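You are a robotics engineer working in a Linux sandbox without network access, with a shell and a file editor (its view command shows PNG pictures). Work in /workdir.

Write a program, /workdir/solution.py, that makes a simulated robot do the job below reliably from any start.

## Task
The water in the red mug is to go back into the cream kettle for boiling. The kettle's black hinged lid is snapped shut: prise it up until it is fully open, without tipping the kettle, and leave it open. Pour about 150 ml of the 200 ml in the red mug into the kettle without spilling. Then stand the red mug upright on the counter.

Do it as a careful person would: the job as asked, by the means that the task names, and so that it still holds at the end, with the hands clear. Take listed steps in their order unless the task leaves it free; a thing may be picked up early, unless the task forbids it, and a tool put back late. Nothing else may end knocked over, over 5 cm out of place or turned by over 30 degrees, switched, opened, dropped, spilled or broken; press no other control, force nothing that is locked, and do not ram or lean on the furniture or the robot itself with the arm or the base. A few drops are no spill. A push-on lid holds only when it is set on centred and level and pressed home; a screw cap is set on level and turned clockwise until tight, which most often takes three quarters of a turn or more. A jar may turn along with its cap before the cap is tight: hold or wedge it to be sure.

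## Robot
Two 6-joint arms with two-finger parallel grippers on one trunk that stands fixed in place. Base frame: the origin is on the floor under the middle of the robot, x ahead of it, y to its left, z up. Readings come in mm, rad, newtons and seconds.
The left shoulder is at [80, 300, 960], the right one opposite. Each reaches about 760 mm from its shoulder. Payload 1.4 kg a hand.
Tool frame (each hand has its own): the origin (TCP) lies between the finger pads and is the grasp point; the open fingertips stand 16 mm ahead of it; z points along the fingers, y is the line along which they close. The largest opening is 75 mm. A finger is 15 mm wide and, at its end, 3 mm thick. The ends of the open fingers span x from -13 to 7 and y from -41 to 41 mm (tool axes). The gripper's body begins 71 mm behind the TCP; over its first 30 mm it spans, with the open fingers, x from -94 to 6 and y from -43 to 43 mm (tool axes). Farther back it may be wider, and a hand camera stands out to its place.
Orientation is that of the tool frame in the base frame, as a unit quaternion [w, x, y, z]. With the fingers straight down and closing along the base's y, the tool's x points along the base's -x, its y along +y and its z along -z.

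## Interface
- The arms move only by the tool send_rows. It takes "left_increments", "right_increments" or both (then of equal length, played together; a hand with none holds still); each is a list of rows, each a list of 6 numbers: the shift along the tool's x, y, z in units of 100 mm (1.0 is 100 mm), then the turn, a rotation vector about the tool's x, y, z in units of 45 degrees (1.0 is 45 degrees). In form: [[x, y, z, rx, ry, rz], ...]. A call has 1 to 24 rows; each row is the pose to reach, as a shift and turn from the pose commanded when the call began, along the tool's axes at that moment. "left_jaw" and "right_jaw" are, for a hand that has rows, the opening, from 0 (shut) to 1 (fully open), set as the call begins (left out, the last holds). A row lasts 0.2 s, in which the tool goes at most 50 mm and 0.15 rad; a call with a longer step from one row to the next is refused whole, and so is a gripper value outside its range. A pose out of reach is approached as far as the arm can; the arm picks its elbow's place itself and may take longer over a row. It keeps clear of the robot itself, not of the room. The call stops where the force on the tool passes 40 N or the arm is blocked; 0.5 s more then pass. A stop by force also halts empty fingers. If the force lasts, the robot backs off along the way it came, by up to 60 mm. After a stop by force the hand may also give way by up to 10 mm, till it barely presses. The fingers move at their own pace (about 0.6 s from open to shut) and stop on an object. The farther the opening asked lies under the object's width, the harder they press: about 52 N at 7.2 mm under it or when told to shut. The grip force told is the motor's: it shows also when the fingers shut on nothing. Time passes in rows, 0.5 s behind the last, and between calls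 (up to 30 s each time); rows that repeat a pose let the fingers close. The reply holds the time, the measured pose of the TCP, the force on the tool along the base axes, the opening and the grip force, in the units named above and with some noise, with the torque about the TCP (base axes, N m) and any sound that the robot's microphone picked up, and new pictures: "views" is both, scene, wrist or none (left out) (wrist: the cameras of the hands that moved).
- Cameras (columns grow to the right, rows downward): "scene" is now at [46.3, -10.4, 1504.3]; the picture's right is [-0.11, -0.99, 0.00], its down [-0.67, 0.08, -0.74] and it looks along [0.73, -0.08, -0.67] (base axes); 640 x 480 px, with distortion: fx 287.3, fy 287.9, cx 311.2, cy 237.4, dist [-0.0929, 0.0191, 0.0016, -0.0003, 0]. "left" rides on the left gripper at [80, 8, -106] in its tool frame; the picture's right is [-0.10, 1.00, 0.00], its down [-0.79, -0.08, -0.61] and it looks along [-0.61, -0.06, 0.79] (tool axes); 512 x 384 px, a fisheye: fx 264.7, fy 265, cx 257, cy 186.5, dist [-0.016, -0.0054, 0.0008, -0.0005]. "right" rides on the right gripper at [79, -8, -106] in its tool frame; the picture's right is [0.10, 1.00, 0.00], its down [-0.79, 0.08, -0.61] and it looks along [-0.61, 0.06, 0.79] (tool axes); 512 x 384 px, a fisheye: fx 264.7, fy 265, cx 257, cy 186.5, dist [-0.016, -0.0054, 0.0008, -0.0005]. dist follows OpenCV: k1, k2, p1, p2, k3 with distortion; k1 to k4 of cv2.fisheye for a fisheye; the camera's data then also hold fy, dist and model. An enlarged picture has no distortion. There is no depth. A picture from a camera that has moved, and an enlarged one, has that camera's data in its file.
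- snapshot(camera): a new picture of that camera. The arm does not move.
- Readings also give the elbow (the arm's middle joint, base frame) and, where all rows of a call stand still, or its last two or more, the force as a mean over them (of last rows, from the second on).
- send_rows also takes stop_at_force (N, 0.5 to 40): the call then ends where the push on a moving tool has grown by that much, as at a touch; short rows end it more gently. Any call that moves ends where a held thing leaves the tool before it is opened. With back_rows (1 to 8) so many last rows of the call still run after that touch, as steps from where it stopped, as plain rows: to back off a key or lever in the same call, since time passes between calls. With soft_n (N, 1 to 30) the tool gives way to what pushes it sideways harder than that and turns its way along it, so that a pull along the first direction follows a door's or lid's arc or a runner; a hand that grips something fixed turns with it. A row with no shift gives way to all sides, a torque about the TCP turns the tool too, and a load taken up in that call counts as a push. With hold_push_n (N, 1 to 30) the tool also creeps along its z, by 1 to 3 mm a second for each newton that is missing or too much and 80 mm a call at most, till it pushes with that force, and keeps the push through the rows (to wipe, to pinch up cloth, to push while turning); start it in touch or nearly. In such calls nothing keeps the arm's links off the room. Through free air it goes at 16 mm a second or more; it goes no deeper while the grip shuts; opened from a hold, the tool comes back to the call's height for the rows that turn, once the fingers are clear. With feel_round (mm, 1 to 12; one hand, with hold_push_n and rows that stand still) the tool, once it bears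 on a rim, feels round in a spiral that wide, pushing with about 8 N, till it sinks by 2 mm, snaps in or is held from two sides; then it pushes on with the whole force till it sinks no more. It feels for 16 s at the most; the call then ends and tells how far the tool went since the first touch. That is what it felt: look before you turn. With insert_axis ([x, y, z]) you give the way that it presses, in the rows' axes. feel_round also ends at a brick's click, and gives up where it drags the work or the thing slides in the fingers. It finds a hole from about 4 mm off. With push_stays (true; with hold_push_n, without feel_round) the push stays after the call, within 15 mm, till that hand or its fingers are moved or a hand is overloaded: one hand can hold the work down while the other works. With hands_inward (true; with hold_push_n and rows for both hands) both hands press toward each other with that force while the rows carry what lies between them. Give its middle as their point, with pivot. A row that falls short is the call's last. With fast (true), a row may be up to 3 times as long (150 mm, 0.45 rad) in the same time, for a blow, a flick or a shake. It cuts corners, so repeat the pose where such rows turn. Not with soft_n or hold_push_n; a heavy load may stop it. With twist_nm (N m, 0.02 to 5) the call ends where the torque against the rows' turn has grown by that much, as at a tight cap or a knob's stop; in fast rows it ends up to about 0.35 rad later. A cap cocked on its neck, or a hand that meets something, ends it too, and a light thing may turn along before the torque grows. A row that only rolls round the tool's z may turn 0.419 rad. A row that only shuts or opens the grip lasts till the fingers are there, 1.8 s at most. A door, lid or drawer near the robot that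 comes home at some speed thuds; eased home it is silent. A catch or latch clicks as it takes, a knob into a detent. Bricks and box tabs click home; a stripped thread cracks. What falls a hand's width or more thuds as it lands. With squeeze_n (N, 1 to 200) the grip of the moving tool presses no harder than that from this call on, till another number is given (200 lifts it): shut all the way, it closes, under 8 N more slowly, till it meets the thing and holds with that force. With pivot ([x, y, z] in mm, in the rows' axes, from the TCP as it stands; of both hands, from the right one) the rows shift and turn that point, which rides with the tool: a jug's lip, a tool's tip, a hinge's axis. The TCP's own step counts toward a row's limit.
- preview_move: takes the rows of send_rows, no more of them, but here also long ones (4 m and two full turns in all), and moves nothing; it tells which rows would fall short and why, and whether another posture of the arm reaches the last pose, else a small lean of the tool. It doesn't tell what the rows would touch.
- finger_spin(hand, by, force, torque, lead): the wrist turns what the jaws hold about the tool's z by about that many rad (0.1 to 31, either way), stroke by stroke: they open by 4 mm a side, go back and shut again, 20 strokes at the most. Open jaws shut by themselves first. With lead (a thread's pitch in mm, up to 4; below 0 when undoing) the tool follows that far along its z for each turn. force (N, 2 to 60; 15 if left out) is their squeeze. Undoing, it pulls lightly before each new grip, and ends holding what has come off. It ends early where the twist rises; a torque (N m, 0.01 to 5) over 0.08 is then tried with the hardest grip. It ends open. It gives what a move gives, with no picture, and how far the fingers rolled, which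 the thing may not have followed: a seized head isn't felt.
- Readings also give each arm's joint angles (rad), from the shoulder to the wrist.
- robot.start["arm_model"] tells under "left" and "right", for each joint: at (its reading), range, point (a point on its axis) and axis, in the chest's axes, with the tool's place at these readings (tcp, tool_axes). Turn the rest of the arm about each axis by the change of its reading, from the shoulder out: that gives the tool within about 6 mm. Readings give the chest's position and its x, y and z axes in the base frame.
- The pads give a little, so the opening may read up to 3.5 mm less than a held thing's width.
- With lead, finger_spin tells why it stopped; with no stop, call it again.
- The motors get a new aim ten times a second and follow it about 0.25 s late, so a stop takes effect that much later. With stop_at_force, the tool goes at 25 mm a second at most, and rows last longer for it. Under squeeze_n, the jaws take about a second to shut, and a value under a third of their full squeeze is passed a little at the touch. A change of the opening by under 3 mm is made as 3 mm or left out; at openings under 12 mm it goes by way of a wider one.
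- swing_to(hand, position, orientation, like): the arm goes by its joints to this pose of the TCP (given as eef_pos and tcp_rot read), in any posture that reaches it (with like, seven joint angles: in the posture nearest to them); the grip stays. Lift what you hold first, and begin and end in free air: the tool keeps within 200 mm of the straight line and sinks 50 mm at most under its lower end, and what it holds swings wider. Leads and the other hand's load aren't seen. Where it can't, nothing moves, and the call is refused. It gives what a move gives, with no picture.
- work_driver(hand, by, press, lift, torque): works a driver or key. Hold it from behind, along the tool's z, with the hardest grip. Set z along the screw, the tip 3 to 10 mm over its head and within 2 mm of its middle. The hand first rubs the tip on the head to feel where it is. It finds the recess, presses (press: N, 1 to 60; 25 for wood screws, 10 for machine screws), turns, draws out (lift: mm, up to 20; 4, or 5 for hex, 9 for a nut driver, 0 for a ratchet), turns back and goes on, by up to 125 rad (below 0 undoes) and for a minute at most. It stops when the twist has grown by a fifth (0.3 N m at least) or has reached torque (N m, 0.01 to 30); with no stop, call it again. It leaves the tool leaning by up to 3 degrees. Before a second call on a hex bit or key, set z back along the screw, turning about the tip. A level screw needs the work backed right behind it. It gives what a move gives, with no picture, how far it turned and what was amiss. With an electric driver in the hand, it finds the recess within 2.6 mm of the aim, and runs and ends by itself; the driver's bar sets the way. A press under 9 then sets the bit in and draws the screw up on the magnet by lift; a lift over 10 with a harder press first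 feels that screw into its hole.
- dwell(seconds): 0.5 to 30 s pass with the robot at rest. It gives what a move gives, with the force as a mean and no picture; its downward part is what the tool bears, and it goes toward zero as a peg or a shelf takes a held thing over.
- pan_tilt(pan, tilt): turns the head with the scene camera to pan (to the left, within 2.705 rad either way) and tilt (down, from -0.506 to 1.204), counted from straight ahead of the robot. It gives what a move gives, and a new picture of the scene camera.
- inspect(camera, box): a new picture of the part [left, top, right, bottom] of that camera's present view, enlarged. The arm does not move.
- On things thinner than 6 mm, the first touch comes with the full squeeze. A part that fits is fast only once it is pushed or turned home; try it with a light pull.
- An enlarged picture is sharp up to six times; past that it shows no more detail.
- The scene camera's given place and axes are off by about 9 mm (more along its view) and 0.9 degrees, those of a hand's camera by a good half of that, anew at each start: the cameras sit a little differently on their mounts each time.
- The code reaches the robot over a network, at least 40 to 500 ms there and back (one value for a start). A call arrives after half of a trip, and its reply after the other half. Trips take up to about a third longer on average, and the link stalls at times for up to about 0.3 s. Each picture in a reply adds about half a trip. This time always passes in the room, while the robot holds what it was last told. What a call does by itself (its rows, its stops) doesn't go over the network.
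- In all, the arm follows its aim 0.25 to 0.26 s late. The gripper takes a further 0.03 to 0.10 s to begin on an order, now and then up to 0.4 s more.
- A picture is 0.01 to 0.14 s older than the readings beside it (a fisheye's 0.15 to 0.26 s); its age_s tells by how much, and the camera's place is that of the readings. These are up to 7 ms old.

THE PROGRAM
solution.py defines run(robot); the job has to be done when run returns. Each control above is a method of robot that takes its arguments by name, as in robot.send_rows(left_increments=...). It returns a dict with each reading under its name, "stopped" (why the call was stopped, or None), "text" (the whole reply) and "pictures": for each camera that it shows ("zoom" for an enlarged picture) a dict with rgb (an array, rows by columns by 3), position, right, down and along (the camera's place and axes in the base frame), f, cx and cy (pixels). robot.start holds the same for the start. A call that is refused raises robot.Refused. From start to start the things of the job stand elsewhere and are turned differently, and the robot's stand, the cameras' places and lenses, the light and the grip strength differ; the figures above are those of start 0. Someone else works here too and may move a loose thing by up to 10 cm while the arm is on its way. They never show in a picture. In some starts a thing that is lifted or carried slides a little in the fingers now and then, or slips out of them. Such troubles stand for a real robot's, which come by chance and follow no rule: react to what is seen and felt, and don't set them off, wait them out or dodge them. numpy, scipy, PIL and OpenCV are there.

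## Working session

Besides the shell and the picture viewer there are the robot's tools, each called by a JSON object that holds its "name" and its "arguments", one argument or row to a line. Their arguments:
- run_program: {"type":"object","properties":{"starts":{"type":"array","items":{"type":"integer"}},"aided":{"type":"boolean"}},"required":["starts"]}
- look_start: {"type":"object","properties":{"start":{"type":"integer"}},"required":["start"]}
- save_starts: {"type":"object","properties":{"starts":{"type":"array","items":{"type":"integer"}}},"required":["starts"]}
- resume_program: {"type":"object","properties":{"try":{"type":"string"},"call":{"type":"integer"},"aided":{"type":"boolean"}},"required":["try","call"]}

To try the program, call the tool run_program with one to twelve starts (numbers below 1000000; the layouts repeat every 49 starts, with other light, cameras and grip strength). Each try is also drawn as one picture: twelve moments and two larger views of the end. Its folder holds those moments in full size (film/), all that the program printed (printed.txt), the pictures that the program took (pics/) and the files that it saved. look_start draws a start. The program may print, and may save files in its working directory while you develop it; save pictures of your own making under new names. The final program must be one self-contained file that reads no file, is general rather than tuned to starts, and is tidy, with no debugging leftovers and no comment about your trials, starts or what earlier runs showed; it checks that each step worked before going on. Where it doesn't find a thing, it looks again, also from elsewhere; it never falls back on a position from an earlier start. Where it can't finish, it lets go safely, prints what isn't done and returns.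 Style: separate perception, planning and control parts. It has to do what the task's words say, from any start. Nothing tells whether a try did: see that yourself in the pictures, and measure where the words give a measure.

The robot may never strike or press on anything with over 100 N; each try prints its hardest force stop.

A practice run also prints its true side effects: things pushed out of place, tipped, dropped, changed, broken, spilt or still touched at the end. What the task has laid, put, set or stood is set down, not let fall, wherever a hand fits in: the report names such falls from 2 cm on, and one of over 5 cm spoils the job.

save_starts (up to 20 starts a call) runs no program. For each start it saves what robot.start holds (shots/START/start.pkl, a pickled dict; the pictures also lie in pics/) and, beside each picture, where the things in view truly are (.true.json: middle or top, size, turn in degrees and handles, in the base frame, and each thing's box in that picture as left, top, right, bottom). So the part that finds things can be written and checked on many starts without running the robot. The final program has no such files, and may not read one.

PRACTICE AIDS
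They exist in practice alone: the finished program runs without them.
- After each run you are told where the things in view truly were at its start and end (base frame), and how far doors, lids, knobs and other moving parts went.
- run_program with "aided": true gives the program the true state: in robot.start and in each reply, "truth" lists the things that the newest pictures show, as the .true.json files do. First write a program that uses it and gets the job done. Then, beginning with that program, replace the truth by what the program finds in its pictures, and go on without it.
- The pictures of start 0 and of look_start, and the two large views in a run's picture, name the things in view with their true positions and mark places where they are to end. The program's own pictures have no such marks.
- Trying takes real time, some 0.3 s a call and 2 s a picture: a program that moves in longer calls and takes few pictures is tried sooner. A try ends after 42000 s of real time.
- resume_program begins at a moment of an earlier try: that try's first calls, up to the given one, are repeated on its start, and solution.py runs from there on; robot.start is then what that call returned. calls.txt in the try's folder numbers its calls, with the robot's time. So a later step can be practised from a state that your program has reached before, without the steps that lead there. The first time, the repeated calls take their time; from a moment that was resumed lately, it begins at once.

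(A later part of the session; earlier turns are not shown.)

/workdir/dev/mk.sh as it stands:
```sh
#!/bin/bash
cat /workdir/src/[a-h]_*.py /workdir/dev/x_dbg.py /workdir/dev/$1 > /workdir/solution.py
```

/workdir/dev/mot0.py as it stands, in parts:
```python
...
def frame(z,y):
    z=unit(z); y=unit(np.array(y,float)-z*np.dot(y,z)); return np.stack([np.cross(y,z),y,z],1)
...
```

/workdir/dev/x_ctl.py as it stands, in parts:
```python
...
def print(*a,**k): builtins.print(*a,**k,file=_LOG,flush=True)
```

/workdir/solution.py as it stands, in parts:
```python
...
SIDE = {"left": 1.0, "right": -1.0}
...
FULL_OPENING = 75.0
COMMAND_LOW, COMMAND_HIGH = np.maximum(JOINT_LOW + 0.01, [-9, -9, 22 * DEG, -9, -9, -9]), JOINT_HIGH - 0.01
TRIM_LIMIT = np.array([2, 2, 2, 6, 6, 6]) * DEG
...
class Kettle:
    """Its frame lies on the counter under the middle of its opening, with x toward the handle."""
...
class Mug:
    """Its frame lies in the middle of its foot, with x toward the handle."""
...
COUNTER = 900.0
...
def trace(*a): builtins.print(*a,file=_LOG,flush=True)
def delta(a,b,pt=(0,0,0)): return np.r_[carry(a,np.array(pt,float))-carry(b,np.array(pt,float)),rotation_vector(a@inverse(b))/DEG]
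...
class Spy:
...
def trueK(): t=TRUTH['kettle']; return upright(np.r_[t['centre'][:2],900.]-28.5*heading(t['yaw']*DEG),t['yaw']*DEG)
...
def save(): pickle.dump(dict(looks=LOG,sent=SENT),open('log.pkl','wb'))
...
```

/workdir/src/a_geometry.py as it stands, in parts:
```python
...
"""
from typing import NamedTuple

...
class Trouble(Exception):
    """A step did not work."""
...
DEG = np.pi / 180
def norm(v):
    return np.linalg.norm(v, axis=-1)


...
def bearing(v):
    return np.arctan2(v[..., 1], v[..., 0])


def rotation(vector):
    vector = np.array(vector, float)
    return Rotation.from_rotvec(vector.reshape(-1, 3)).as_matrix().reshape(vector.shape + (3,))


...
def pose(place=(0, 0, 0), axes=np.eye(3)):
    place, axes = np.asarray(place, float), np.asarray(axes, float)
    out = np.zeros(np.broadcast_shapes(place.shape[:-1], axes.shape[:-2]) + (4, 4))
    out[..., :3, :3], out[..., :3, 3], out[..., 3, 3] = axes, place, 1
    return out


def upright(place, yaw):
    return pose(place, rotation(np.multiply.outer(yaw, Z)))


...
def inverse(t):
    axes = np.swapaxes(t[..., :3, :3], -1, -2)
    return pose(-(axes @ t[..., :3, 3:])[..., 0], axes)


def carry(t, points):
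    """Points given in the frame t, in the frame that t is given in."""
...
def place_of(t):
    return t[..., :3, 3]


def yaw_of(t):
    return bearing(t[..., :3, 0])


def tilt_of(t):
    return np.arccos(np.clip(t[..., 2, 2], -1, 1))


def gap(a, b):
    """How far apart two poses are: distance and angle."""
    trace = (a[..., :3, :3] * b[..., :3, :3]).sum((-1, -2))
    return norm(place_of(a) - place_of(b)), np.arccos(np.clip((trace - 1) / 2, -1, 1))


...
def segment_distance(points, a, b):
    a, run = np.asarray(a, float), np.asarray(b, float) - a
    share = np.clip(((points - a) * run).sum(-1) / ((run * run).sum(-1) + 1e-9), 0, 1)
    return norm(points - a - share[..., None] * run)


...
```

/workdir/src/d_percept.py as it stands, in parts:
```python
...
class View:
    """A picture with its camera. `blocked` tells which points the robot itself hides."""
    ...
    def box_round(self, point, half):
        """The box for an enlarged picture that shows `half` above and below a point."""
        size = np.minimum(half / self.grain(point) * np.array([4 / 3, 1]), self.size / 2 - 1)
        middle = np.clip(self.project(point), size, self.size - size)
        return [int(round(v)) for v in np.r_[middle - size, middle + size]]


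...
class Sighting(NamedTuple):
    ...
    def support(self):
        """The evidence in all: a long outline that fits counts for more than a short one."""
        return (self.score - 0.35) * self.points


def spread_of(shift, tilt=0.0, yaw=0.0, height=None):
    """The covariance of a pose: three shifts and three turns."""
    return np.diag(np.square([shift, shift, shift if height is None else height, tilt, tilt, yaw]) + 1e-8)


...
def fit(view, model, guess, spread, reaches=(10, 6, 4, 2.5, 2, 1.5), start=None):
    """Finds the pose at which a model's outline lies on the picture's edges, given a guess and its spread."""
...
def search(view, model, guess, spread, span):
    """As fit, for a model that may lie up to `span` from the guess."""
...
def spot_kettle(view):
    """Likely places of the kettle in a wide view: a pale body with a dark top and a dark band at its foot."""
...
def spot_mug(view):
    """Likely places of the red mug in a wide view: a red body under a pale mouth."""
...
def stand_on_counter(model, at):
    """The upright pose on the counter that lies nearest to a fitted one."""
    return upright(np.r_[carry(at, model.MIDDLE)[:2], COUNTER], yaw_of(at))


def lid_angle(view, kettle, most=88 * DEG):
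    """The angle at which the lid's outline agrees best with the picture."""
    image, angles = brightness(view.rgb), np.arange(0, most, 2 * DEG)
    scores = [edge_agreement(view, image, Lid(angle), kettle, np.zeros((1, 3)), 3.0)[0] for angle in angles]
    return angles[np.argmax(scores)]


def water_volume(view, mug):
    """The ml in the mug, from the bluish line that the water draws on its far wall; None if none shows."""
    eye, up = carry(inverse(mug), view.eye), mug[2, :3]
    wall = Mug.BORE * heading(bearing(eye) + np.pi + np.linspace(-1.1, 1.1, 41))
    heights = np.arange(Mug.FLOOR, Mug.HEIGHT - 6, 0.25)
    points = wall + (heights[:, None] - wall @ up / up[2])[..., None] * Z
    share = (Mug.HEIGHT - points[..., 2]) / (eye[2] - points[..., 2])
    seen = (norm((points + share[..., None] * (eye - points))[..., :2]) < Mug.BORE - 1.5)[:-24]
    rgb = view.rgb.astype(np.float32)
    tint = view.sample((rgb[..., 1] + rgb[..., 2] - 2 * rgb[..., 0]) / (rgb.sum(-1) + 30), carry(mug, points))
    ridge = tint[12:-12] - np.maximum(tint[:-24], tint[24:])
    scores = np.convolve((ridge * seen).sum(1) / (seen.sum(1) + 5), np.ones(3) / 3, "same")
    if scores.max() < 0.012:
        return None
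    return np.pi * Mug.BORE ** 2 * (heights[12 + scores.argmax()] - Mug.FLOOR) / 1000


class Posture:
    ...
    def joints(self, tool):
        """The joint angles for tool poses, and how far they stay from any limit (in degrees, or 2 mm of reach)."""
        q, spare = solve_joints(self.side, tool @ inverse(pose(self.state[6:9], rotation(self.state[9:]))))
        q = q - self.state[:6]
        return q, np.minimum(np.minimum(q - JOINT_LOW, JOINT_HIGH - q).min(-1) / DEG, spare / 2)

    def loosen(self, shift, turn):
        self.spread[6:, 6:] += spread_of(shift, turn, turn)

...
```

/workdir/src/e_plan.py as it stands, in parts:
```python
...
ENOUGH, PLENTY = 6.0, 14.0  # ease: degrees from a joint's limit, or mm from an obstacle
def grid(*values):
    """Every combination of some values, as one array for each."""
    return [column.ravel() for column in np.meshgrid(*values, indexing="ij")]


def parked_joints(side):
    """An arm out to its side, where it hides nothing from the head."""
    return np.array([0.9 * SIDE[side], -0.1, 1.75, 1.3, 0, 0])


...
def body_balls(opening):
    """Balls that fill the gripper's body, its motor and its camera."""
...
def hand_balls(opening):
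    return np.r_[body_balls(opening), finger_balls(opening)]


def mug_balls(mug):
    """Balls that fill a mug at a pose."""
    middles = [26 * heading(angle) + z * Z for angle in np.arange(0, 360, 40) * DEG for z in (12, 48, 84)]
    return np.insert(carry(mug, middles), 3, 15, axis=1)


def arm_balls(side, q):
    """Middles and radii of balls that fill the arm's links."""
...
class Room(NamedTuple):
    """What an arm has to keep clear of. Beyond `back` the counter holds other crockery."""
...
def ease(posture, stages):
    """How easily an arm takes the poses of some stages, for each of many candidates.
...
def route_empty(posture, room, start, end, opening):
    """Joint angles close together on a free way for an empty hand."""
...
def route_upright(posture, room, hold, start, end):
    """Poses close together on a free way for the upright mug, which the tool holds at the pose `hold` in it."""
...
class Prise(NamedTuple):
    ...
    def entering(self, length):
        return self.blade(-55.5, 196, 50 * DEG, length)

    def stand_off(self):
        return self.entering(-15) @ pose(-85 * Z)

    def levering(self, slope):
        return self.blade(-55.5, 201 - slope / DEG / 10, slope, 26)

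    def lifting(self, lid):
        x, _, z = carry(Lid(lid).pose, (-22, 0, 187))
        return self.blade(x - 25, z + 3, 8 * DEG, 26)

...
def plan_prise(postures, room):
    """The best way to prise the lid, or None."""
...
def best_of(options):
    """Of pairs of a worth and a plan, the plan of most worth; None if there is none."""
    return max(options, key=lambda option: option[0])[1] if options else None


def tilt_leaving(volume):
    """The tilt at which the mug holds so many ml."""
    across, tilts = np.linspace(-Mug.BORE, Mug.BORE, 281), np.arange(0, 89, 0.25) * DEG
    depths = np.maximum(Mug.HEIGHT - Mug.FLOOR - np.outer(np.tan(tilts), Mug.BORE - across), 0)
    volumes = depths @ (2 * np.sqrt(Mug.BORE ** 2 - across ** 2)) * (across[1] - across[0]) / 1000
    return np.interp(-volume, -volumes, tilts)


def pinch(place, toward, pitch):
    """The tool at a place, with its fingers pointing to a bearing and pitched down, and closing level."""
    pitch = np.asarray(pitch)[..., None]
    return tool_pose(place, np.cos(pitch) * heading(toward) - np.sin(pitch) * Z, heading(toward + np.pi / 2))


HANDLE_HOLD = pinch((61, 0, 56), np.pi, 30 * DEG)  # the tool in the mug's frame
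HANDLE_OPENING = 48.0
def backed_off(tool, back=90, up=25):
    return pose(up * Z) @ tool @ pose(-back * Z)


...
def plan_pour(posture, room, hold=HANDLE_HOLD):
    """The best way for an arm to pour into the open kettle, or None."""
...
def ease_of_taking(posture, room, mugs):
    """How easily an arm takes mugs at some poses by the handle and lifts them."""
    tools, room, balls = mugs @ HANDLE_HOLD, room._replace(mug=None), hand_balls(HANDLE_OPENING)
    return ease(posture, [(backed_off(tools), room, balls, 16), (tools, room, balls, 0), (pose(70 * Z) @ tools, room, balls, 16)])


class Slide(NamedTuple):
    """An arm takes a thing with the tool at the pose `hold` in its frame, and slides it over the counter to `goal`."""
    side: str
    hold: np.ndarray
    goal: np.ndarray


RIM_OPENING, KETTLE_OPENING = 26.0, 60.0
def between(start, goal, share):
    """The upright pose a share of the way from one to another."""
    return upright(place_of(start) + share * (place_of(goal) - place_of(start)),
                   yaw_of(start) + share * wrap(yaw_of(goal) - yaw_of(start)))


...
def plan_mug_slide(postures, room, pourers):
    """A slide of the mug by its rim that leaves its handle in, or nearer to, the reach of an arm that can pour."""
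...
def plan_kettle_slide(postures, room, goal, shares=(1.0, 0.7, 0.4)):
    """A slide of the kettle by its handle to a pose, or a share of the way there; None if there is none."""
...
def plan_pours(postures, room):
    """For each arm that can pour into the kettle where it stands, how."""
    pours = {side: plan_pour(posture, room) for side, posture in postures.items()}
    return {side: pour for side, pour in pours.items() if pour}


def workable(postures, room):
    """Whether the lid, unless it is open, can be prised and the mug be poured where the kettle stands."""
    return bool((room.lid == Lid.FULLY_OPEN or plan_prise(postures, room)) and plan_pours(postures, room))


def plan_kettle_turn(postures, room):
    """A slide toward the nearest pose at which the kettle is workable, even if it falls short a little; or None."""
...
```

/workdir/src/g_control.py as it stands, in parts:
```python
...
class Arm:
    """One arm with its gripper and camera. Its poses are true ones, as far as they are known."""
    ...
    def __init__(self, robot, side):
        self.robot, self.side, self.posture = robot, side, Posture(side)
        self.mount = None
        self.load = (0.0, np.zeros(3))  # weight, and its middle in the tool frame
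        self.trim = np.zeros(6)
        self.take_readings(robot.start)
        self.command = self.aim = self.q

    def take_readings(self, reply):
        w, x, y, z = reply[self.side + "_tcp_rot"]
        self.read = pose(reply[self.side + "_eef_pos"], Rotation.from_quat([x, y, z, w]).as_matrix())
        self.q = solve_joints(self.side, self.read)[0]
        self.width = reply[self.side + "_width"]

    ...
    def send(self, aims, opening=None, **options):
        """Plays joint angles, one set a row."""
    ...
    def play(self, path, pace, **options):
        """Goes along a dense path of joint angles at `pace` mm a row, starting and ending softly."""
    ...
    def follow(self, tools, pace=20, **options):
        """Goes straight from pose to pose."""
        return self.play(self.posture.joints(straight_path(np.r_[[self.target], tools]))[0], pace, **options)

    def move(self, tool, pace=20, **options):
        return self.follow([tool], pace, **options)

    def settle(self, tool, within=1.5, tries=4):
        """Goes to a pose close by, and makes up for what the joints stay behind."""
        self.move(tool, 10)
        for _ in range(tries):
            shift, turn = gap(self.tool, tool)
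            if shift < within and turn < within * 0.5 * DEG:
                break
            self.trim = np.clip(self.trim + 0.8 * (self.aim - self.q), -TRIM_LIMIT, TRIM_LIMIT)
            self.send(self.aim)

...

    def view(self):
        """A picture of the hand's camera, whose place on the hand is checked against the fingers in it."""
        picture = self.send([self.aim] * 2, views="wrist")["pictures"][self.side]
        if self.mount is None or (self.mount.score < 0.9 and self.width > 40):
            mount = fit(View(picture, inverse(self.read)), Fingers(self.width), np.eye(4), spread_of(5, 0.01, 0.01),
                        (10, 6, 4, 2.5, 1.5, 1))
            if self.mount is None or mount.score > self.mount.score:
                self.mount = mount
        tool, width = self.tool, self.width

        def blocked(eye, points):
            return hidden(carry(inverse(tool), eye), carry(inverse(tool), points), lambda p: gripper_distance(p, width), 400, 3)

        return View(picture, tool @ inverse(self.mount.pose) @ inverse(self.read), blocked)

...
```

```bash
cd /workdir; python3 - <<'E'
p='/workdir/src/d_percept.py'; s=open(p).read()
old=s[s.index("def lid_angle("):s.index("def water_volume(")]
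s=s.replace(old,'''def lid_angle(view, kettle, spread, angles):
    """Of some angles of the lid, the one at which the kettle's outline agrees best with the picture."""
    return max(angles, key=lambda angle: fit(view, Kettle(angle), kettle, spread).support())


''')
open(p,'w').write(s)
p='/workdir/src/g_control.py'; s=open(p).read()
s=s.replace('''        self.trim = np.zeros(6)
        self.take_readings(robot.start)
''','''        self.trim = np.zeros(6)
        self.way_out = []  # poses in the tool frame that lead away from what the hand is at
        self.take_readings(robot.start)
''')
old=s[s.index("    def settle(self"):s.index("    def view(self)")]
s=s.replace(old,'''    def travel(self, room, q, opening=FULL_OPENING):
        """Takes the empty hand round what is in the room to some joint angles."""
        self.trim = np.zeros(6)
        self.play(route_empty(self.posture, room, self.aim, np.clip(q, COMMAND_LOW, COMMAND_HIGH), opening), 40, opening=opening)

    def settle(self, tool, within=1.5, tries=4):
        """Goes to a pose close by, and makes up for what the joints stay behind. Gives the distance left."""
        self.move(tool, 10)
        for _ in range(tries):
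            shift, turn = gap(self.tool, tool)
            if shift < within and turn < within * 0.5 * DEG:
                break
            self.trim = np.clip(self.trim + 0.8 * (self.aim - self.q), -TRIM_LIMIT, TRIM_LIMIT)
            self.send(self.aim)
        return gap(self.tool, tool)[0]

    def bear(self, weight, middle):
        """Takes up or gives away a load bit by bit."""
        for part in np.linspace(self.load[0], weight, 4)[1:]:
            self.load = (part, middle)
            self.send(self.aim)

    def relax(self):
        """Stops pushing on what the hand holds or touches."""
        self.trim = np.zeros(6)
        self.play([self.q], 10)

    def set_jaws(self, opening):
        self.send([self.aim] * 6, opening)

    def grip(self, least, most):
        self.set_jaws(0)
        if not least < self.width < most:
            raise Trouble(f"the {self.side} hand shut to {self.width:.0f} mm")

    def withdraw(self):
        way, self.way_out = self.way_out, []
        if way:
            self.follow(self.target @ np.array(way), 15)

''')
s+='''
    def holding(self, view, hold):
        """The tool's pose in the frame of the mug that it holds at about `hold`; None if the mug is not seen there."""
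        sighting = search(view, Mug(), self.tool @ inverse(hold), spread_of(8, 0.12, 0.06), 24)
        return inverse(sighting.pose) @ self.tool if sighting.score > 0.5 else None


class Head:
    """The head's camera."""

    def __init__(self, robot, arms):
        self.robot, self.arms, self.wide = robot, arms, None

    def turn(self, pan, tilt=0.85):
        self.wide = View(self.robot.pan_tilt(pan=pan, tilt=tilt)["pictures"]["scene"])

    def blocked(self, eye, points):
        behind = np.zeros(len(points), bool)
        for arm in self.arms:
            (middles, radii), hand = arm_balls(arm.side, arm.q), hand_balls(arm.width)
            middles, radii = np.r_[middles, carry(arm.tool, hand[:, :3])], np.r_[radii, hand[:, 3]]
            behind |= (segment_distance(middles, eye, points[:, None]) < radii + 12).any(1)
        return behind

    def zoom(self, point, half):
        reply = self.robot.inspect(camera="scene", box=self.wide.box_round(point, half))
        return View(reply["pictures"]["zoom"], blocked=self.blocked)

    def find_kettle(self):
        """The kettle's pose and the angle of its lid, or None."""
        for place in spot_kettle(self.wide):
            view = self.zoom(place + 160 * Z, 200)
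            sighting, lid = max(((find_standing(view, Kettle(lid), place), lid) for lid in (0.0, Lid.FULLY_OPEN)),
                                key=lambda found: found[0].support())
            if sighting.score > 0.55:
                if lid > 0:
                    lid = lid_angle(view, sighting.pose, spread_of(5, 0.01, 0.03), lid - np.array([0, 12, 24, 40]) * DEG)
                return stand_on_counter(Kettle, sighting.pose), lid
        return None

    def find_mug(self):
        """The red mug's pose and the ml in it (None if the water does not show), or None."""
        for place in spot_mug(self.wide):
            view = self.zoom(place + 50 * Z, 90)
            sighting = find_standing(view, Mug(), place)
            if sighting.score > 0.6:
                return stand_on_counter(Mug, sighting.pose), water_volume(view, sighting.pose)
        return None

    def sees_moved(self, model, at):
        """Whether a thing has left its pose, as far as the arms let the head see it."""
        view = self.zoom(carry(at, model.MIDDLE), 200)
        sighting = fit(view, model, at, spread_of(8, 1 * DEG, 0.05, 12))
        return sighting.points > 60 and sighting.score < 0.35

    def read_water(self, mug):
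        """The ml in a mug that a hand holds at about this pose, or None."""
        line = carry(mug, Mug.MIDDLE) - self.wide.eye
        self.turn(float(bearing(line)), float(np.arctan2(-line[2], norm(line[:2]))))
        view = self.zoom(carry(mug, Mug.MIDDLE), 100)
        sighting = search(view, Mug(), mug, spread_of(25, 0.07, 0.1), 50)
        return water_volume(view, sighting.pose) if sighting.score > 0.5 else None
'''
open(p,'w').write(s)
p='/workdir/src/e_plan.py'; s=open(p).read()
s=s.replace('''class Slide(NamedTuple):''','''def plan_showing(posture, room, hold, eye):
    """A pose of the held mug at which the head sees deep into it past the hand, or None."""
    x, y, z, turn = grid((360, 400, 440), (-200, -120, -40, 40), (975, 1030), np.arange(45, 316, 15) * DEG)
    places = np.c_[x, y, z]
    mugs = upright(places, bearing(places - eye) + turn)
    eases = ease(posture, [(mugs @ hold, room, np.r_[hand_balls(14), mug_balls(inverse(hold))], 30)])
    depth = 2 * Mug.BORE * (eye[2] - z - Mug.HEIGHT) / norm((places - eye)[:, :2])
    worth = eases + np.minimum(depth, 95) - 0.02 * norm(places - place_of(room.kettle))
    return best_of([(worth[k], mugs[k]) for k in np.flatnonzero((eases > ENOUGH) & (np.cos(turn) > -0.6))])


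def standing_hold(hold):
    """The tool's pose in a standing mug's frame that lies nearest to a hold and keeps the camera off the counter."""
    for _ in range(30):
        if carry(hold, body_balls(0)[-1, :3])[2] > 30:
            break
        hold = hold @ pose(axes=rotation(-DEG * Y))
    return hold


class Slide(NamedTuple):''')
open(p,'w').write(s)
E
cat > src/h_job.py <<'E'


# ======================================================================================
# The job
# ======================================================================================

STATED_FILL, PORTION, PORTION_TOLERANCE = 200.0, 150.0, 12.0  # ml
MUG_WEIGHT, WATER_WEIGHT = 3.0, 0.00981  # N, and N per ml
MOST_STEPS, MOST_TROUBLES = 20, 7


class Job:
    """Looks, picks the next step from what it sees, does it, and clears the hands; until all is done."""

    def __init__(self, robot):
        self.arms = {side: Arm(robot, side) for side in SIDE}
        self.postures = {side: arm.posture for side, arm in self.arms.items()}
        self.head = Head(robot, self.arms.values())
        self.room = Room()
        self.home, self.kettle_touched, self.mug_touched = None, False, False
        self.water = self.keep = None  # the ml in the mug, and the ml that are to stay in it
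        self.poured = False
        self.hold = None  # the tool's pose in the mug's frame, while a hand holds the mug

    def run(self):
        self.unfold()
        troubles = 0
        for _ in range(MOST_STEPS):
            self.survey()
            step = self.next_step()
            if step is None:
                return
            try:
                step()
            except Trouble as trouble:
                troubles += 1
                print(f"Trouble: {trouble}.")
            self.clear_hands()
            if troubles == MOST_TROUBLES:
                break
        raise Trouble("too many tries")

    def next_step(self):
        postures, room = self.postures, self.room
        if not self.poured or room.lid < Lid.FULLY_OPEN:
            if not workable(postures, room):
                return partial(self.slide_kettle, required(plan_kettle_turn(postures, room), "the kettle is out of reach"))
            if room.lid < Lid.FULLY_OPEN:
                return partial(self.open_lid, plan_prise(postures, room))
            pours = plan_pours(postures, room)
            eases = {side: ease_of_taking(postures[side], room, room.mug[None])[0] for side in pours}
            side = max(eases, key=eases.get)
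            if eases[side] > ENOUGH + 2:
                return partial(self.pour_mug, self.arms[side])
            return partial(self.slide_mug, required(plan_mug_slide(postures, room, pours), "the mug is out of reach"))
        if not self.kettle_at_home():
            return partial(self.slide_kettle, required(plan_kettle_slide(postures, room, self.home), "the kettle's handle is out of reach"))
        return None

    def kettle_at_home(self):
        shift = norm(carry(self.room.kettle, 30 * X) - carry(self.home, 30 * X))
        return shift < 28 and gap(self.room.kettle, self.home)[1] < 15 * DEG

    def undone(self):
        """What is still to do, in words."""
        parts = {"opening the lid": self.room.lid < Lid.FULLY_OPEN, "pouring": not self.poured,
                 "standing the mug on the counter": self.hold is not None or self.room.mug is None,
                 "putting the kettle back": self.home is not None and not self.kettle_at_home()}
        return ", ".join(name for name, open_ in parts.items() if open_) or "the last check"

    # Looking and getting there

    def unfold(self):
        """Parks both arms from where they start, in front of the counter."""
        for arm in self.arms.values():
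            x, y, z = place_of(arm.tool)
            if z < COUNTER + 50:
                arm.move(pose((min(x - 30, 300), y, z + 20), arm.tool[:3, :3]), 40)
            arm.play(np.linspace(arm.aim, parked_joints(arm.side), 30)[1:], 42)

    def clear_hands(self):
        for arm in self.arms.values():
            if arm.way_out and arm.width < arm.opening - 3:
                arm.relax()
                arm.set_jaws(arm.opening)
            arm.withdraw()
            if norm(arm.aim - parked_joints(arm.side)) > 0.01:
                arm.travel(self.room, parked_joints(arm.side), arm.opening)

    def survey(self):
        kettle = mug = None
        for pan, tilt in ((0.0, 0.85), (0.35, 0.75), (-0.35, 0.75), (0.0, 0.6)):
            self.head.turn(pan, tilt)
            kettle, mug = kettle or self.head.find_kettle(), mug or self.head.find_mug()
            if kettle and mug:
                break
        if mug is None:
            self.room = self.room._replace(mug=None)
        kettle, lid = required(kettle, "no upright kettle is in sight")
        mug, water = required(mug, "no upright red mug is in sight")
        if self.home is None:
            self.home = kettle
        elif not self.kettle_touched and gap(kettle, self.room.kettle)[0] > 20:  # Someone else has moved it.
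            self.home = kettle @ inverse(self.room.kettle) @ self.home
        if self.water is None:
            self.water = water if water is not None and abs(water - STATED_FILL) < 35 else STATED_FILL
            self.keep = self.water - PORTION
        back = max(self.room.back, mug[0, 3] + 70) if self.mug_touched else mug[0, 3] + 70
        self.room, self.kettle_touched = Room(kettle, lid, mug, back), False

    def sight(self, arm, name, view=None, spread=2.0):
        """Looks at the standing kettle or mug with a hand's camera, if need be again from farther back."""
        model, expected = Kettle(self.room.lid) if name == "kettle" else Mug(), getattr(self.room, name)
        found = arm.sight(view or arm.view(), model, expected, spread_of(spread, 0, 0.03, 0))
        if found is None and view is None:
            arm.move(backed_off(arm.target, 30, 10))
            arm.posture.loosen(8, 1.5 * DEG)
            found = arm.sight(arm.view(), model, expected, spread_of(6, 0, 0.05, 0))
        self.room = self.room._replace(**{name: required(found, f"the {name} is not where it was")})
        return found

    def approach(self, arm, name, tools, opening):
        """Brings a hand by some poses in a thing's frame to the last of them, and looks at the thing from each."""
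        thing = getattr(self.room, name)
        arm.travel(self.room, arm.posture.joints(thing @ tools[0])[0])
        if self.head.sees_moved(Kettle(self.room.lid) if name == "kettle" else Mug(), thing):
            raise Trouble(f"the {name} has been moved")
        arm.posture.loosen(5, 1 * DEG)
        thing = self.sight(arm, name, spread=4.0)
        arm.set_jaws(opening)
        for count, tool in enumerate(tools[1:], 1):
            arm.way_out = list(inverse(tool) @ np.array(tools[count - 1::-1]))
            for _ in range(3):
                arm.settle(thing @ tool)
                thing = self.sight(arm, name)
                if gap(arm.tool, thing @ tool)[0] < 6:
                    break
        if arm.settle(thing @ tools[-1]) > 5:
            raise Trouble(f"the {arm.side} hand does not get to the {name}")
        return thing

    def take(self, arm, name, hold, tools, opening, widths):
        """Takes a thing at a hold, coming by some poses in its frame. Gives its pose."""
        thing = self.approach(arm, name, tools, opening)
        arm.way_out = list(inverse(hold) @ np.array(tools[::-1]))
        arm.move(thing @ hold, 6)
        if arm.settle(thing @ hold, tries=2) > 6:
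            raise Trouble(f"something keeps the {arm.side} hand from the {name}")
        arm.grip(*widths)
        return thing

    # The kettle

    def slide(self, arm, name, goal):
        """Slides what the hand holds over the counter."""
        thing = getattr(self.room, name)
        tools = np.array([between(thing, goal, share) for share in np.linspace(0, 1, 13)[1:]]) @ inverse(thing) @ arm.tool
        arm.follow(tools, 12)
        arm.settle(tools[-1], 4, 2)
        self.room = self.room._replace(**{name: goal})

    def slide_kettle(self, plan):
        arm, hold = self.arms[plan.side], plan.hold
        self.take(arm, "kettle", hold, [backed_off(hold, 80, 0), backed_off(hold, 40, 0)], KETTLE_OPENING, (15, 30))
        self.kettle_touched = True
        self.slide(arm, "kettle", plan.goal)

    def open_lid(self, plan):
        """Puts the blade in at the spout, levers the lid out of its catch, and pushes it up until it falls back."""
        arm = self.arms[plan.side]
        kettle = self.approach(arm, "kettle", [plan.stand_off(), plan.entering(-40), plan.entering(-12)], 0)
        self.kettle_touched, arm.way_out = True, [pose(-80 * Z)]
        arm.follow(kettle @ np.array([plan.entering(length) for length in (5, 15, 25)]), 5)
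        arm.follow(kettle @ np.array([plan.levering(slope * DEG) for slope in range(44, 7, -6)]), 8)
        arm.follow(kettle @ np.array([plan.lifting(lid * DEG) for lid in (8, 15)]), 5)
        if lid_angle(arm.view(), kettle, spread_of(8, 0.06, 0.08), np.arange(0, 31, 6) * DEG) < 10 * DEG:
            arm.follow(kettle @ np.array([plan.levering(slope * DEG) for slope in range(8, 51, 14)] + [plan.entering(-12)]), 8)
            raise Trouble("the lid stays shut")
        self.room = self.room._replace(lid=Lid.FULLY_OPEN)
        arm.follow(kettle @ np.array([plan.lifting(lid * DEG) for lid in (30, 45, 60, 70, 78, 86)]), 10)
        arm.set_jaws(0)

    # The mug

    def slide_mug(self, plan):
        arm, hold = self.arms[plan.side], plan.hold
        self.take(arm, "mug", hold, [backed_off(hold, 50, 45), backed_off(hold, 0, 35)], RIM_OPENING, (1.5, 14))
        self.mug_touched = True
        self.slide(arm, "mug", plan.goal)

    def pour_mug(self, arm):
        """Takes the mug by its handle, pours until the water in it is seen to be low enough, and stands it back."""
        tools = [backed_off(HANDLE_HOLD), backed_off(HANDLE_HOLD, 45, 5), backed_off(HANDLE_HOLD, 10, 0)]
        self.take(arm, "mug", HANDLE_HOLD, tools, HANDLE_OPENING, (9, 18))
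        place, posture = self.sight(arm, "mug", arm.view()), deepcopy(arm.posture)
        self.mug_touched, self.hold = True, inverse(place) @ arm.tool
        self.room = self.room._replace(mug=None)
        try:
            arm.bear(*self.load())
            arm.move(pose(70 * Z) @ arm.target, 10)
            arm.posture.loosen(8, 2 * DEG)
            self.check_hold(arm, arm.view())
            tilt = tilt_leaving(self.keep)
            for _ in range(3):
                self.pour(arm, tilt)
                left = self.show_water(arm)
                if left is None or left < self.keep + PORTION_TOLERANCE:
                    self.poured = True
                    break
                self.water, tilt = left, tilt + tilt_leaving(self.keep) - tilt_leaving(left)
        finally:
            self.stand_mug(arm, place, posture)

    def load(self):
        return MUG_WEIGHT + WATER_WEIGHT * self.water, carry(inverse(self.hold), 45 * Z)

    def check_hold(self, arm, view):
        """Sees how the mug lies in the hand now."""
        hold = arm.holding(view, self.hold) if arm.width > 6 else None
        self.hold = required(hold, "the mug does not lie in the hand as it did")

    def carry_mug(self, arm, goal):
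        start = arm.target @ inverse(self.hold)
        arm.follow(route_upright(arm.posture, self.room, self.hold, start, goal) @ self.hold, 22)

    def tilt_mug(self, arm, plan, start, end, pace):
        """Tilts the mug along the plan, in parts, since the arm rises as the water leaves."""
        parts = np.linspace(start, end, 2 + int(abs(end - start) / (5 * DEG)))[1:]
        for tilts in np.array_split(parts, len(parts) if end > tilt_leaving(self.water) else 1):
            self.water = min(self.water, volume_at(tilts[-1]))
            arm.load = self.load()
            arm.follow(self.room.kettle @ np.array([plan.mug(tilt) for tilt in tilts]) @ self.hold, pace)

    def pour(self, arm, last):
        """Tilts the mug over the kettle up to a last tilt, and looks at both on the way."""
        plan = required(plan_pour(arm.posture, self.room, self.hold), "the mug cannot be poured as it lies in the hand")
        self.carry_mug(arm, self.room.kettle @ plan.mug(0.0))
        arm.posture.loosen(8, 2 * DEG)
        tilt = 0.0
        try:
            for stop in (0.0, 25 * DEG, 38 * DEG, 56 * DEG, last - 7 * DEG, last - 2 * DEG):
                start, tilt = tilt, stop
                self.tilt_mug(arm, plan, start, stop, 15 if stop < 40 * DEG else 6)
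                view = arm.view()
                self.check_hold(arm, view)
                self.sight(arm, "kettle", view)
                if stop < 60 * DEG:
                    arm.settle(self.room.kettle @ plan.mug(stop) @ self.hold, 3)
            self.tilt_mug(arm, plan, tilt, last, 6)
            arm.settle(self.room.kettle @ plan.mug(last) @ self.hold)
            arm.send([arm.aim] * 10)
        finally:
            self.tilt_mug(arm, plan, tilt, 0.0, 15)

    def show_water(self, arm):
        """The ml that the head sees in the held mug, or None."""
        mug = plan_showing(arm.posture, self.room, self.hold, self.head.wide.eye)
        if mug is None:
            return None
        self.carry_mug(arm, mug)
        self.check_hold(arm, arm.view())
        arm.settle(mug @ self.hold, 4)
        return self.head.read_water(arm.tool @ inverse(self.hold))

    def stand_mug(self, arm, place, posture):
        """Stands the mug where it was taken, with the posture that the arm had there."""
        if arm.width > 6:
            arm.posture.state, arm.posture.spread = posture.state, posture.spread
            self.carry_mug(arm, pose(50 * Z) @ place)
            seen = arm.holding(arm.view(), self.hold)
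            tool = place @ standing_hold(self.hold if seen is None else seen)
            arm.settle(pose(20 * Z) @ tool, 3)
            arm.move(tool, 4)
            arm.bear(0.0, arm.load[1])
            arm.move(pose(-4 * Z) @ tool, 4)
        arm.load, self.hold = (0.0, np.zeros(3)), None
        self.room = self.room._replace(mug=place)


def required(found, trouble):
    if found is None:
        raise Trouble(trouble)
    return found


def run(robot):
    job = Job(robot)
    try:
        job.run()
        print(f"Done: the lid is open, about {PORTION:.0f} ml are in the kettle and the mug stands on the counter.")
    except (Trouble, robot.Refused) as trouble:
        print(f"Giving up: {trouble}. Not done: {job.undone()}.")
E
python3 - <<'E'
p='/workdir/src/a_geometry.py'; s=open(p).read()
s=s.replace("from typing import NamedTuple","from copy import deepcopy\nfrom functools import partial\nfrom typing import NamedTuple")
open(p,'w').write(s)
p='/workdir/src/e_plan.py'; s=open(p).read()
old=s[s.index("def tilt_leaving("):s.index("def pinch(")]
s=s.replace(old,'''def volume_at(tilt):
    """The ml that the mug can hold at a tilt."""
    across = np.linspace(-Mug.BORE, Mug.BORE, 281)
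    depths = np.maximum(Mug.HEIGHT - Mug.FLOOR - np.multiply.outer(np.tan(tilt), Mug.BORE - across), 0)
    return depths @ (2 * np.sqrt(Mug.BORE ** 2 - across ** 2)) * (across[1] - across[0]) / 1000


def tilt_leaving(volume):
    tilts = np.arange(0, 89, 0.25) * DEG
    return np.interp(-volume, -volume_at(tilts), tilts)


''')
s=s.replace("pinch((61, 0, 56), np.pi, 30 * DEG)","pinch((61, 0, 56), np.pi, 31 * DEG)")
open(p,'w').write(s)
p='/workdir/src/g_control.py'; s=open(p).read()
s=s.replace('''        self.way_out = []  #''','''        self.opening = FULL_OPENING  # what the jaws open to when they let go
        self.way_out = []  #''')
s=s.replace('''    def set_jaws(self, opening):
        self.send([self.aim] * 6, opening)

    def grip(self, least, most):
        self.set_jaws(0)
''','''    def set_jaws(self, opening):
        self.opening = opening
        self.send([self.aim] * 6, opening)

    def grip(self, least, most):
        self.send([self.aim] * 6, 0)
''').replace('''        self.trim = np.zeros(6)
        self.play(route_empty''','''        self.trim, self.opening = np.zeros(6), opening
        self.play(route_empty''')
open(p,'w').write(s)
E
cat > dev/j1.py <<'E'


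import time as _time, traceback
def _truth():
    out=''
    if 'kettle' in TRUTH and 'kettle lid' in TRUTH: k=TRUTH['kettle']; out+=f" K{place_of(trueK())[:2].round()} y{k['yaw']} t{k['tilt']} lid {TRUTH['kettle lid']['now']}"
    if 'mug' in TRUTH: m=TRUTH['mug']; out+=f" M{m['centre']} y{m['yaw']} t{m['tilt']}"
    return out
def _wrap(cls,name,show=None):
    f=getattr(cls,name)
    def g(self,*a,**k):
        trace(f"{LAST.get('clock',0):.0f} > {name}",*[x for x in a if isinstance(x,(str,float))])
        try: r=f(self,*a,**k)
        except Exception as e: trace(f"{LAST.get('clock',0):.0f} ! {name} {e!r}",_truth()); raise
        trace(f"{LAST.get('clock',0):.0f} < {name}",show(self,r,*a) if show else '',_truth()); return r
    setattr(cls,name,g)
_p=lambda T: f'{place_of(T)[:2].round()} {yaw_of(T)/DEG:.0f}'
_wrap(Job,'survey',lambda s,r: f'K{_p(s.room.kettle)} lid {s.room.lid/DEG:.0f} M{_p(s.room.mug)} water {s.water:.0f}')
for _n in ('slide_kettle','slide_mug'): _wrap(Job,_n,lambda s,r,p: f'{p.side} goal {_p(p.goal)} pitch {np.arcsin(-p.hold[2,2])/DEG:.0f} left {delta(s.arms[p.side].tool,s.arms[p.side].target)}')
_wrap(Job,'open_lid',lambda s,r,p: f'{p.side} {p.skew/DEG:.0f} {p.face}')
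_wrap(Job,'take',lambda s,r,a,*x: f'{a.side} width {a.width}')
_wrap(Job,'pour_mug'); _wrap(Job,'stand_mug',lambda s,r,a,*x: f'left {delta(a.tool,a.target)}'); _wrap(Job,'show_water',lambda s,r,a: r)
_ch=Job.check_hold
def check_hold(s,a,v):
    _ch(s,a,v); trace('   hold',delta(s.hold,HANDLE_HOLD),'w',a.width,'tilt',round(tilt_of(a.tool@inverse(s.hold))/DEG,1),'lag',delta(a.tool,a.target),'true',TRUTH.get('mug',{}).get('tilt'))
Job.check_hold=check_hold
_tm=Job.tilt_mug
def tilt_mug(s,a,plan,t0,t1,pace):
    m=a.tool@inverse(s.hold); trace(f'   tilt {t0/DEG:.1f}->{t1/DEG:.1f} from est {tilt_of(m)/DEG:.1f} true',TRUTH.get('mug',{}).get('tilt'),'off',delta(m,s.room.kettle@plan.mug(t0))[:3],*([a.side,np.array(plan)/[DEG,DEG,1]] if t1==0==t0 else [])); _tm(s,a,plan,t0,t1,pace)
Job.tilt_mug=tilt_mug
def _keep(tag,view,**k): LOG.append(dict(tag=tag,rgb=view.rgb,view={k:v for k,v in view.__dict__.items() if k not in('rgb','blocked')},truth=dict(TRUTH),clock=LAST.get('clock'),**k))
def lid_angle(view,kettle,spread,angles):
    f=[fit(view,Kettle(a),kettle,spread) for a in angles]; sup=np.array([x.support() for x in f]); i=sup.argmax()
    trace('   lid_angle',angles[i]/DEG,sup.round(),round(f[i].score,2),_truth()); _keep('lid',view,guess=kettle,found=f[i].pose,model='Kettle',lid=angles[i],score=f[i].score); return angles[i]
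_fs=find_standing
def find_standing(view,model,place):
    r=_fs(view,model,place); trace('   standing',type(model).__name__,round(getattr(model,'lid',0),1),round(r.score,2),round(r.support())); _keep('standing',view,guess=upright(place,0.),found=r.pose,model=type(model).__name__,lid=getattr(model,'lid',0),score=r.score); return r
_run=run
def run(robot):
    t=_time.time()
    try: _run(Spy(robot))
    except Exception: trace(traceback.format_exc()); raise
    finally: trace('real',round(_time.time()-t),'calls',len(SENT)); save()
E
dev/mk.sh j1.py; python3 -m pyflakes solution.py 2>&1 | head; python3 -c "import ast;ast.parse(open('solution.py').read())"
```

```text
python3.13: No module named pyflakes
```

{"name": "run_program", "arguments": {
  "starts": [17,36,12],
  "aided": true
}}

```text
start 17: the program ran to its end; ended at 203 s after 116 calls; force stops 0; side effects: spilled 6 ml or g; something was spilt; picture: runs/020_start17/film.png
truly, at the start (base frame, mm): kettle lid middle [544.0, 193.0, 1099.0], turned to -0.0 degrees (shut 0.0, open 82.0); mug middle [514.0, -95.0, 947.0], turned 161.0 degrees; kettle middle [548.0, 221.0, 998.0], turned 83.0 degrees; tea counter top [610.0, 50.0, 900.0], turned -90.0 degrees; sponge middle [550.0, 580.0, 916.0]; mug middle [725.0, -220.0, 947.0], turned 38.0 degrees
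truly, at the end (base frame, mm): kettle lid middle [553.0, 247.0, 1156.0], turned to 81.9 degrees (shut 0.0, open 82.0); mug middle [541.0, -95.0, 947.0], turned 161.0 degrees; kettle middle [551.0, 225.0, 998.0], turned 84.0 degrees; tea counter top [610.0, 50.0, 900.0], turned -90.0 degrees; sponge middle [550.0, 580.0, 916.0]
truly, parts that move: kettle lid turns from 0 (shut) to 82 (open) degrees: -0 at the start, -0 to 82 on the way, 81.9 at the end
Done: the lid is open, about 150 ml are in the kettle and the mug stands on the counter.

start 36: the program ran to its end; ended at 295 s after 192 calls; force stops 0; side effects: spilled 40 ml or g; mug red was dropped, not set down; something was spilt; picture: runs/020_start36/film.png
truly, at the start (base frame, mm): kettle lid middle [512.0, 57.0, 1099.0], turned to -0.0 degrees (shut 0.0, open 82.0); mug middle [555.0, -196.0, 947.0], turned -130.0 degrees; kettle middle [539.0, 65.0, 998.0], turned 19.0 degrees; tea counter top [510.0, 0.0, 900.0], turned -90.0 degrees; sponge middle [450.0, 530.0, 916.0]; kettle switch middle [593.0, -18.0, 922.0], turned to -0.0 degrees (shut 0.0, open 14.0)
truly, at the end (base frame, mm): kettle lid middle [562.0, 74.0, 1156.0], turned to 81.9 degrees (shut 0.0, open 82.0); mug middle [526.0, -212.0, 947.0], turned -127.0 degrees; kettle middle [542.0, 67.0, 998.0], turned 19.0 degrees; sponge middle [450.0, 530.0, 916.0]
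truly, parts that move: kettle lid turns from 0 (shut) to 82 (open) degrees: -0 at the start, -0 to 81.9 on the way, 81.9 at the end; kettle switch turns from 0 (shut) to 14 (open) degrees: -0 at the start, -0 to -0 on the way, 0 at the end; coffee machine switch turns from -7 (shut) to 7 (open) degrees: -7 at the start, -7 to -7 on the way, -7 at the end; coffee machine lid turns from 0 (shut) to 100 (open) degrees: -0 at the start, -0 to -0 on the way, -0 at the end
Trouble: the right arm was stopped: stopped in row 9 (right hand): the held thing left the tool; the commanded pose is now the measured one.
Done: the lid is open, about 150 ml are in the kettle and the mug stands on the counter.

start 12: the program ran to its end; ended at 395 s after 201 calls; force stops 0; side effects: spilled 20 ml or g; something was spilt; picture: runs/020_start12/film.png
truly, at the start (base frame, mm): kettle lid middle [493.0, 74.0, 1099.0], turned to -0.0 degrees (shut 0.0, open 82.0); mug middle [409.0, -200.0, 947.0], turned 93.0 degrees; kettle middle [509.0, 97.0, 998.0], turned 55.0 degrees; tea counter top [560.0, -150.0, 900.0], turned -90.0 degrees; sponge middle [500.0, 380.0, 916.0]; kettle switch middle [602.0, 60.0, 922.0], turned to -0.0 degrees (shut 0.0, open 14.0); left tea cupboard door middle [395.0, 245.0, 477.0], turned to 0.0 degrees (shut 0.0, open 100.0); middle tea cupboard door middle [395.0, -230.0, 477.0], turned to 0.0 degrees (shut 0.0, open 100.0)
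truly, at the end (base frame, mm): kettle lid middle [529.0, 123.0, 1156.0], turned to 81.9 degrees (shut 0.0, open 82.0); mug middle [424.0, -233.0, 947.0], turned 134.0 degrees; kettle middle [516.0, 105.0, 998.0], turned 54.0 degrees; tea counter top [560.0, -150.0, 900.0], turned -90.0 degrees; sponge middle [500.0, 380.0, 916.0]
truly, parts that move: kettle lid turns from 0 (shut) to 82 (open) degrees: -0 at the start, -0 to 81.9 on the way, 81.9 at the end; kettle switch turns from 0 (shut) to 14 (open) degrees: -0 at the start, -0 to -0 on the way, 0 at the end; left tea cupboard door turns from 0 (shut) to 100 (open) degrees: 0 at the start, 0 to 0 on the way, 0 at the end; middle tea cupboard door turns from 0 (shut) to 100 (open) degrees: 0 at the start, 0 to 0 on the way, 0 at the end
Trouble: the left arm was stopped: stopped in row 1 (left hand): the arm was blocked; the commanded pose is now the measured one.
Done: the lid is open, about 150 ml are in the kettle and the mug stands on the counter.
```

```bash
cd /workdir; cut -c1-200 runs/020_start17/trace.txt
```

```text
7 > survey
   standing Kettle 0.0 0.89 118
   standing Kettle 1.4 0.59 63
   standing Mug 0 0.82 68
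8 < survey K[533. 211.] 83 lid 0 M[521. -78.] 161 water 198  K[545. 193.] y83.0 t0 lid -0.0 M[514.0, -95.0, 947.0] y161.0 t0
8 > open_lid
   look Kettle 0.74 span 60 off [ 13.8 -20.6  -0.6  -2.2  -1.3  -1. ]
   look Kettle 0.62 span 17 off [-3.1 -1.3 -0.8 -0.4  0.2 -0.6]
   look Kettle 0.62 span 13 off [ 2.7 -1.4 -0.1 -0.1 -0.1 -0.7]
   lid_angle 12.0 [23.  6. 33. 22. 13. -1.] 0.67  K[548. 197.] y84.0 t0 lid 12.0 M[514.0, -95.0, 947.0] y161.0 t0
49 < open_lid left -50 1  K[548. 197.] y84.0 t0 lid 82.0 M[514.0, -95.0, 947.0] y161.0 t0
58 > survey
   standing Kettle 0.0 0.81 100
   standing Kettle 1.4 0.76 110
   lid_angle 82.0 [110.  82.  58.  61.] 0.76  K[548. 197.] y84.0 t0 lid 82.0 M[514.0, -95.0, 947.0] y161.0 t0
   standing Mug 0 0.82 69
60 < survey K[538. 217.] 84 lid 82 M[521. -78.] 161 water 198  K[548. 197.] y84.0 t0 lid 82.0 M[514.0, -95.0, 947.0] y161.0 t0
60 > pour_mug
60 > take mug 48.0
   look Mug 0.97 span 57 off [ 17.   -4.7 -12.2   3.1   5.3   1.7]
   look Mug 0.91 span 17 off [-7.1  4.3  0.5 -0.4 -0.8  0.5]
   look Mug 0.92 span 12 off [-2.  -1.9  0.6 -0.2 -0.5 -0.2]
   look Mug 0.87 span 12 off [-2.2  3.2 -0.9 -0.6 -0.7  0.1]
92 < take left width 13.1  K[548. 197.] y84.0 t0 lid 82.0 M[515.0, -96.0, 948.0] y161.0 t1
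   look Mug 0.95 span 12 off [ 2.2 -1.  -0.  -0.3 -0.7  0.7]
   look Mug 0.91 span 24 off [-5.3  1.3 -7.6  2.8  7.4 -0.5]
   hold [-3.3 -0.2  2.6  0.6  7.3 -0.1] w 13.1 tilt 8.0 lag [ 4.6 -3.2 -9.9 -0.  -0.1  0.2] true 11
   tilt 0.0->0.0 from est 0.9 true 2 off [ 4.1 -3.5  1. ] left [10. 90. 15.]
   look Mug 0.88 span 24 off [ 0.4  0.1 -0.7 -0.6  0.5 -0.1]
   hold [-3.   0.   2.8  0.1  7.8  0. ] w 13.1 tilt 0.9 lag [ 3.2 -2.9  0.3 -0.3 -0.8 -0.4] true 2
   look Kettle 0.88 span 51 off [ 6.6  6.2  1.8 -0.2 -4.   4.7]
   tilt 0.0->25.0 from est 0.4 true 2 off [ 1.3 -1.1  2.3]
   look Mug 0.78 span 24 off [ 1.7 -0.2 -0.4  0.5  0.3 -0.6]
   hold [-1.3  0.2  2.8  0.6  8.2  0.5] w 13.1 tilt 23.5 lag [ 5.4 -1.4 -8.6  1.   0.4  0.4] true 24
   look Kettle 0.77 span 22 off [-14.8 -15.3  -4.2  -0.4   0.1  -1. ]
   tilt 25.0->38.0 from est 25.3 true 26 off [1.4 1.3 1.3]
   look Mug 0.82 span 24 off [-1.8  0.6 -0.  -0.2 -0.3  0.5]
   hold [-3.   0.6  2.9  0.3  7.7  0.2] w 13.1 tilt 37.8 lag [-1.6 -1.8 -0.6  0.4  0.1  0.2] true 38
   look Kettle 0.72 span 15 off [-1.1 -1.8 -1.5 -0.7 -0.7 -2.7]
   tilt 38.0->56.0 from est 38.2 true 39 off [-1.4 -2.  -1.2]
   look Mug 0.87 span 24 off [ 1.3 -0.1 -0.4  0.1  0.9 -0.3]
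   hold [-1.7  0.3  2.6  0.5  8.4 -0.3] w 13.1 tilt 55.3 lag [-1.6 -1.  -3.5  0.5  0.7  0.3] true 56
   look Kettle 0.7 span 15 off [ 0.6  0.4 -0.8  0.5 -0.6 -0.2]
   tilt 56.0->66.7 from est 56.2 true 57 off [-1.6 -0.9 -0.3]
   look Mug 0.9 span 24 off [-0.7 -0.2 -0.3  0.1 -0.   0.2]
   hold [-2.4  0.5  3.   0.6  8.2 -0.4] w 12.9 tilt 66.2 lag [-1.9 -0.9 -2.8  0.4  0.9 -0.1] true 67
   look Kettle 0.7 span 12 off [-0.5 -0.1 -1.   0.3 -0.4  0.2]
   tilt 66.7->71.7 from est 66.4 true 67 off [-2.1 -0.4 -2.9]
   look Mug 0.85 span 24 off [-0.3  0.4 -0.3 -0.4 -0.1  0.4]
   hold [-2.6  0.9  3.1  0.2  7.8 -0.4] w 12.9 tilt 71.8 lag [-2.3 -1.1 -2.7  0.3  0.8  0.1] true 72
   look Kettle 0.72 span 12 off [ 0.2  1.5 -0.7 -0.1 -0.   0.1]
   tilt 71.7->73.7 from est 71.7 true 72 off [-2.7 -2.2 -3.2]
   tilt 71.7->0.0 from est 74.0 true 74 off [-0.9  2.   2.1]
152 > show_water
   look Mug 0.74 span 24 off [-0.6 -1.2  0.2  0.7 -0.   0.4]
   hold [-1.5 -0.3  2.2  0.3  8.5 -0.8] w 12.9 tilt 0.3 lag [-1.9  0.9  1.9 -0.6 -0.3  0.3] true 2
   look Mug 0.92 span 50 off [-7.3 -3.  -2.  -0.4 -0.9 -1.1]
162 < show_water 38.48451000647496  K[548. 197.] y84.0 t0 lid 81.9 M[362.0, 37.0, 1028.0] y96.0 t2
162 > stand_mug
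   look Mug 0.87 span 24 off [-1.7  0.3  0.1 -0.3 -0.7 -0.4]
178 < stand_mug left [ -3.4   6.  -24.1   4.1   3.1   0.3]  K[548. 197.] y84.0 t0 lid 81.9 M[513.0, -89.0, 949.0] y160.0 t24
178 < pour_mug   K[548. 197.] y84.0 t0 lid 81.9 M[513.0, -89.0, 949.0] y160.0 t24
199 > survey
   standing Kettle 0.0 0.81 101
   standing Kettle 1.4 0.76 109
   lid_angle 82.0 [110.  89.  60.  62.] 0.76  K[548. 197.] y84.0 t0 lid 81.9 M[541.0, -95.0, 947.0] y161.0 t0
   standing Mug 0 0.85 72
200 < survey K[538. 217.] 84 lid 82 M[548. -78.] 162 water 48  K[548. 197.] y84.0 t0 lid 81.9 M[541.0, -95.0, 947.0] y161.0 t0
real 1600 calls 98
```

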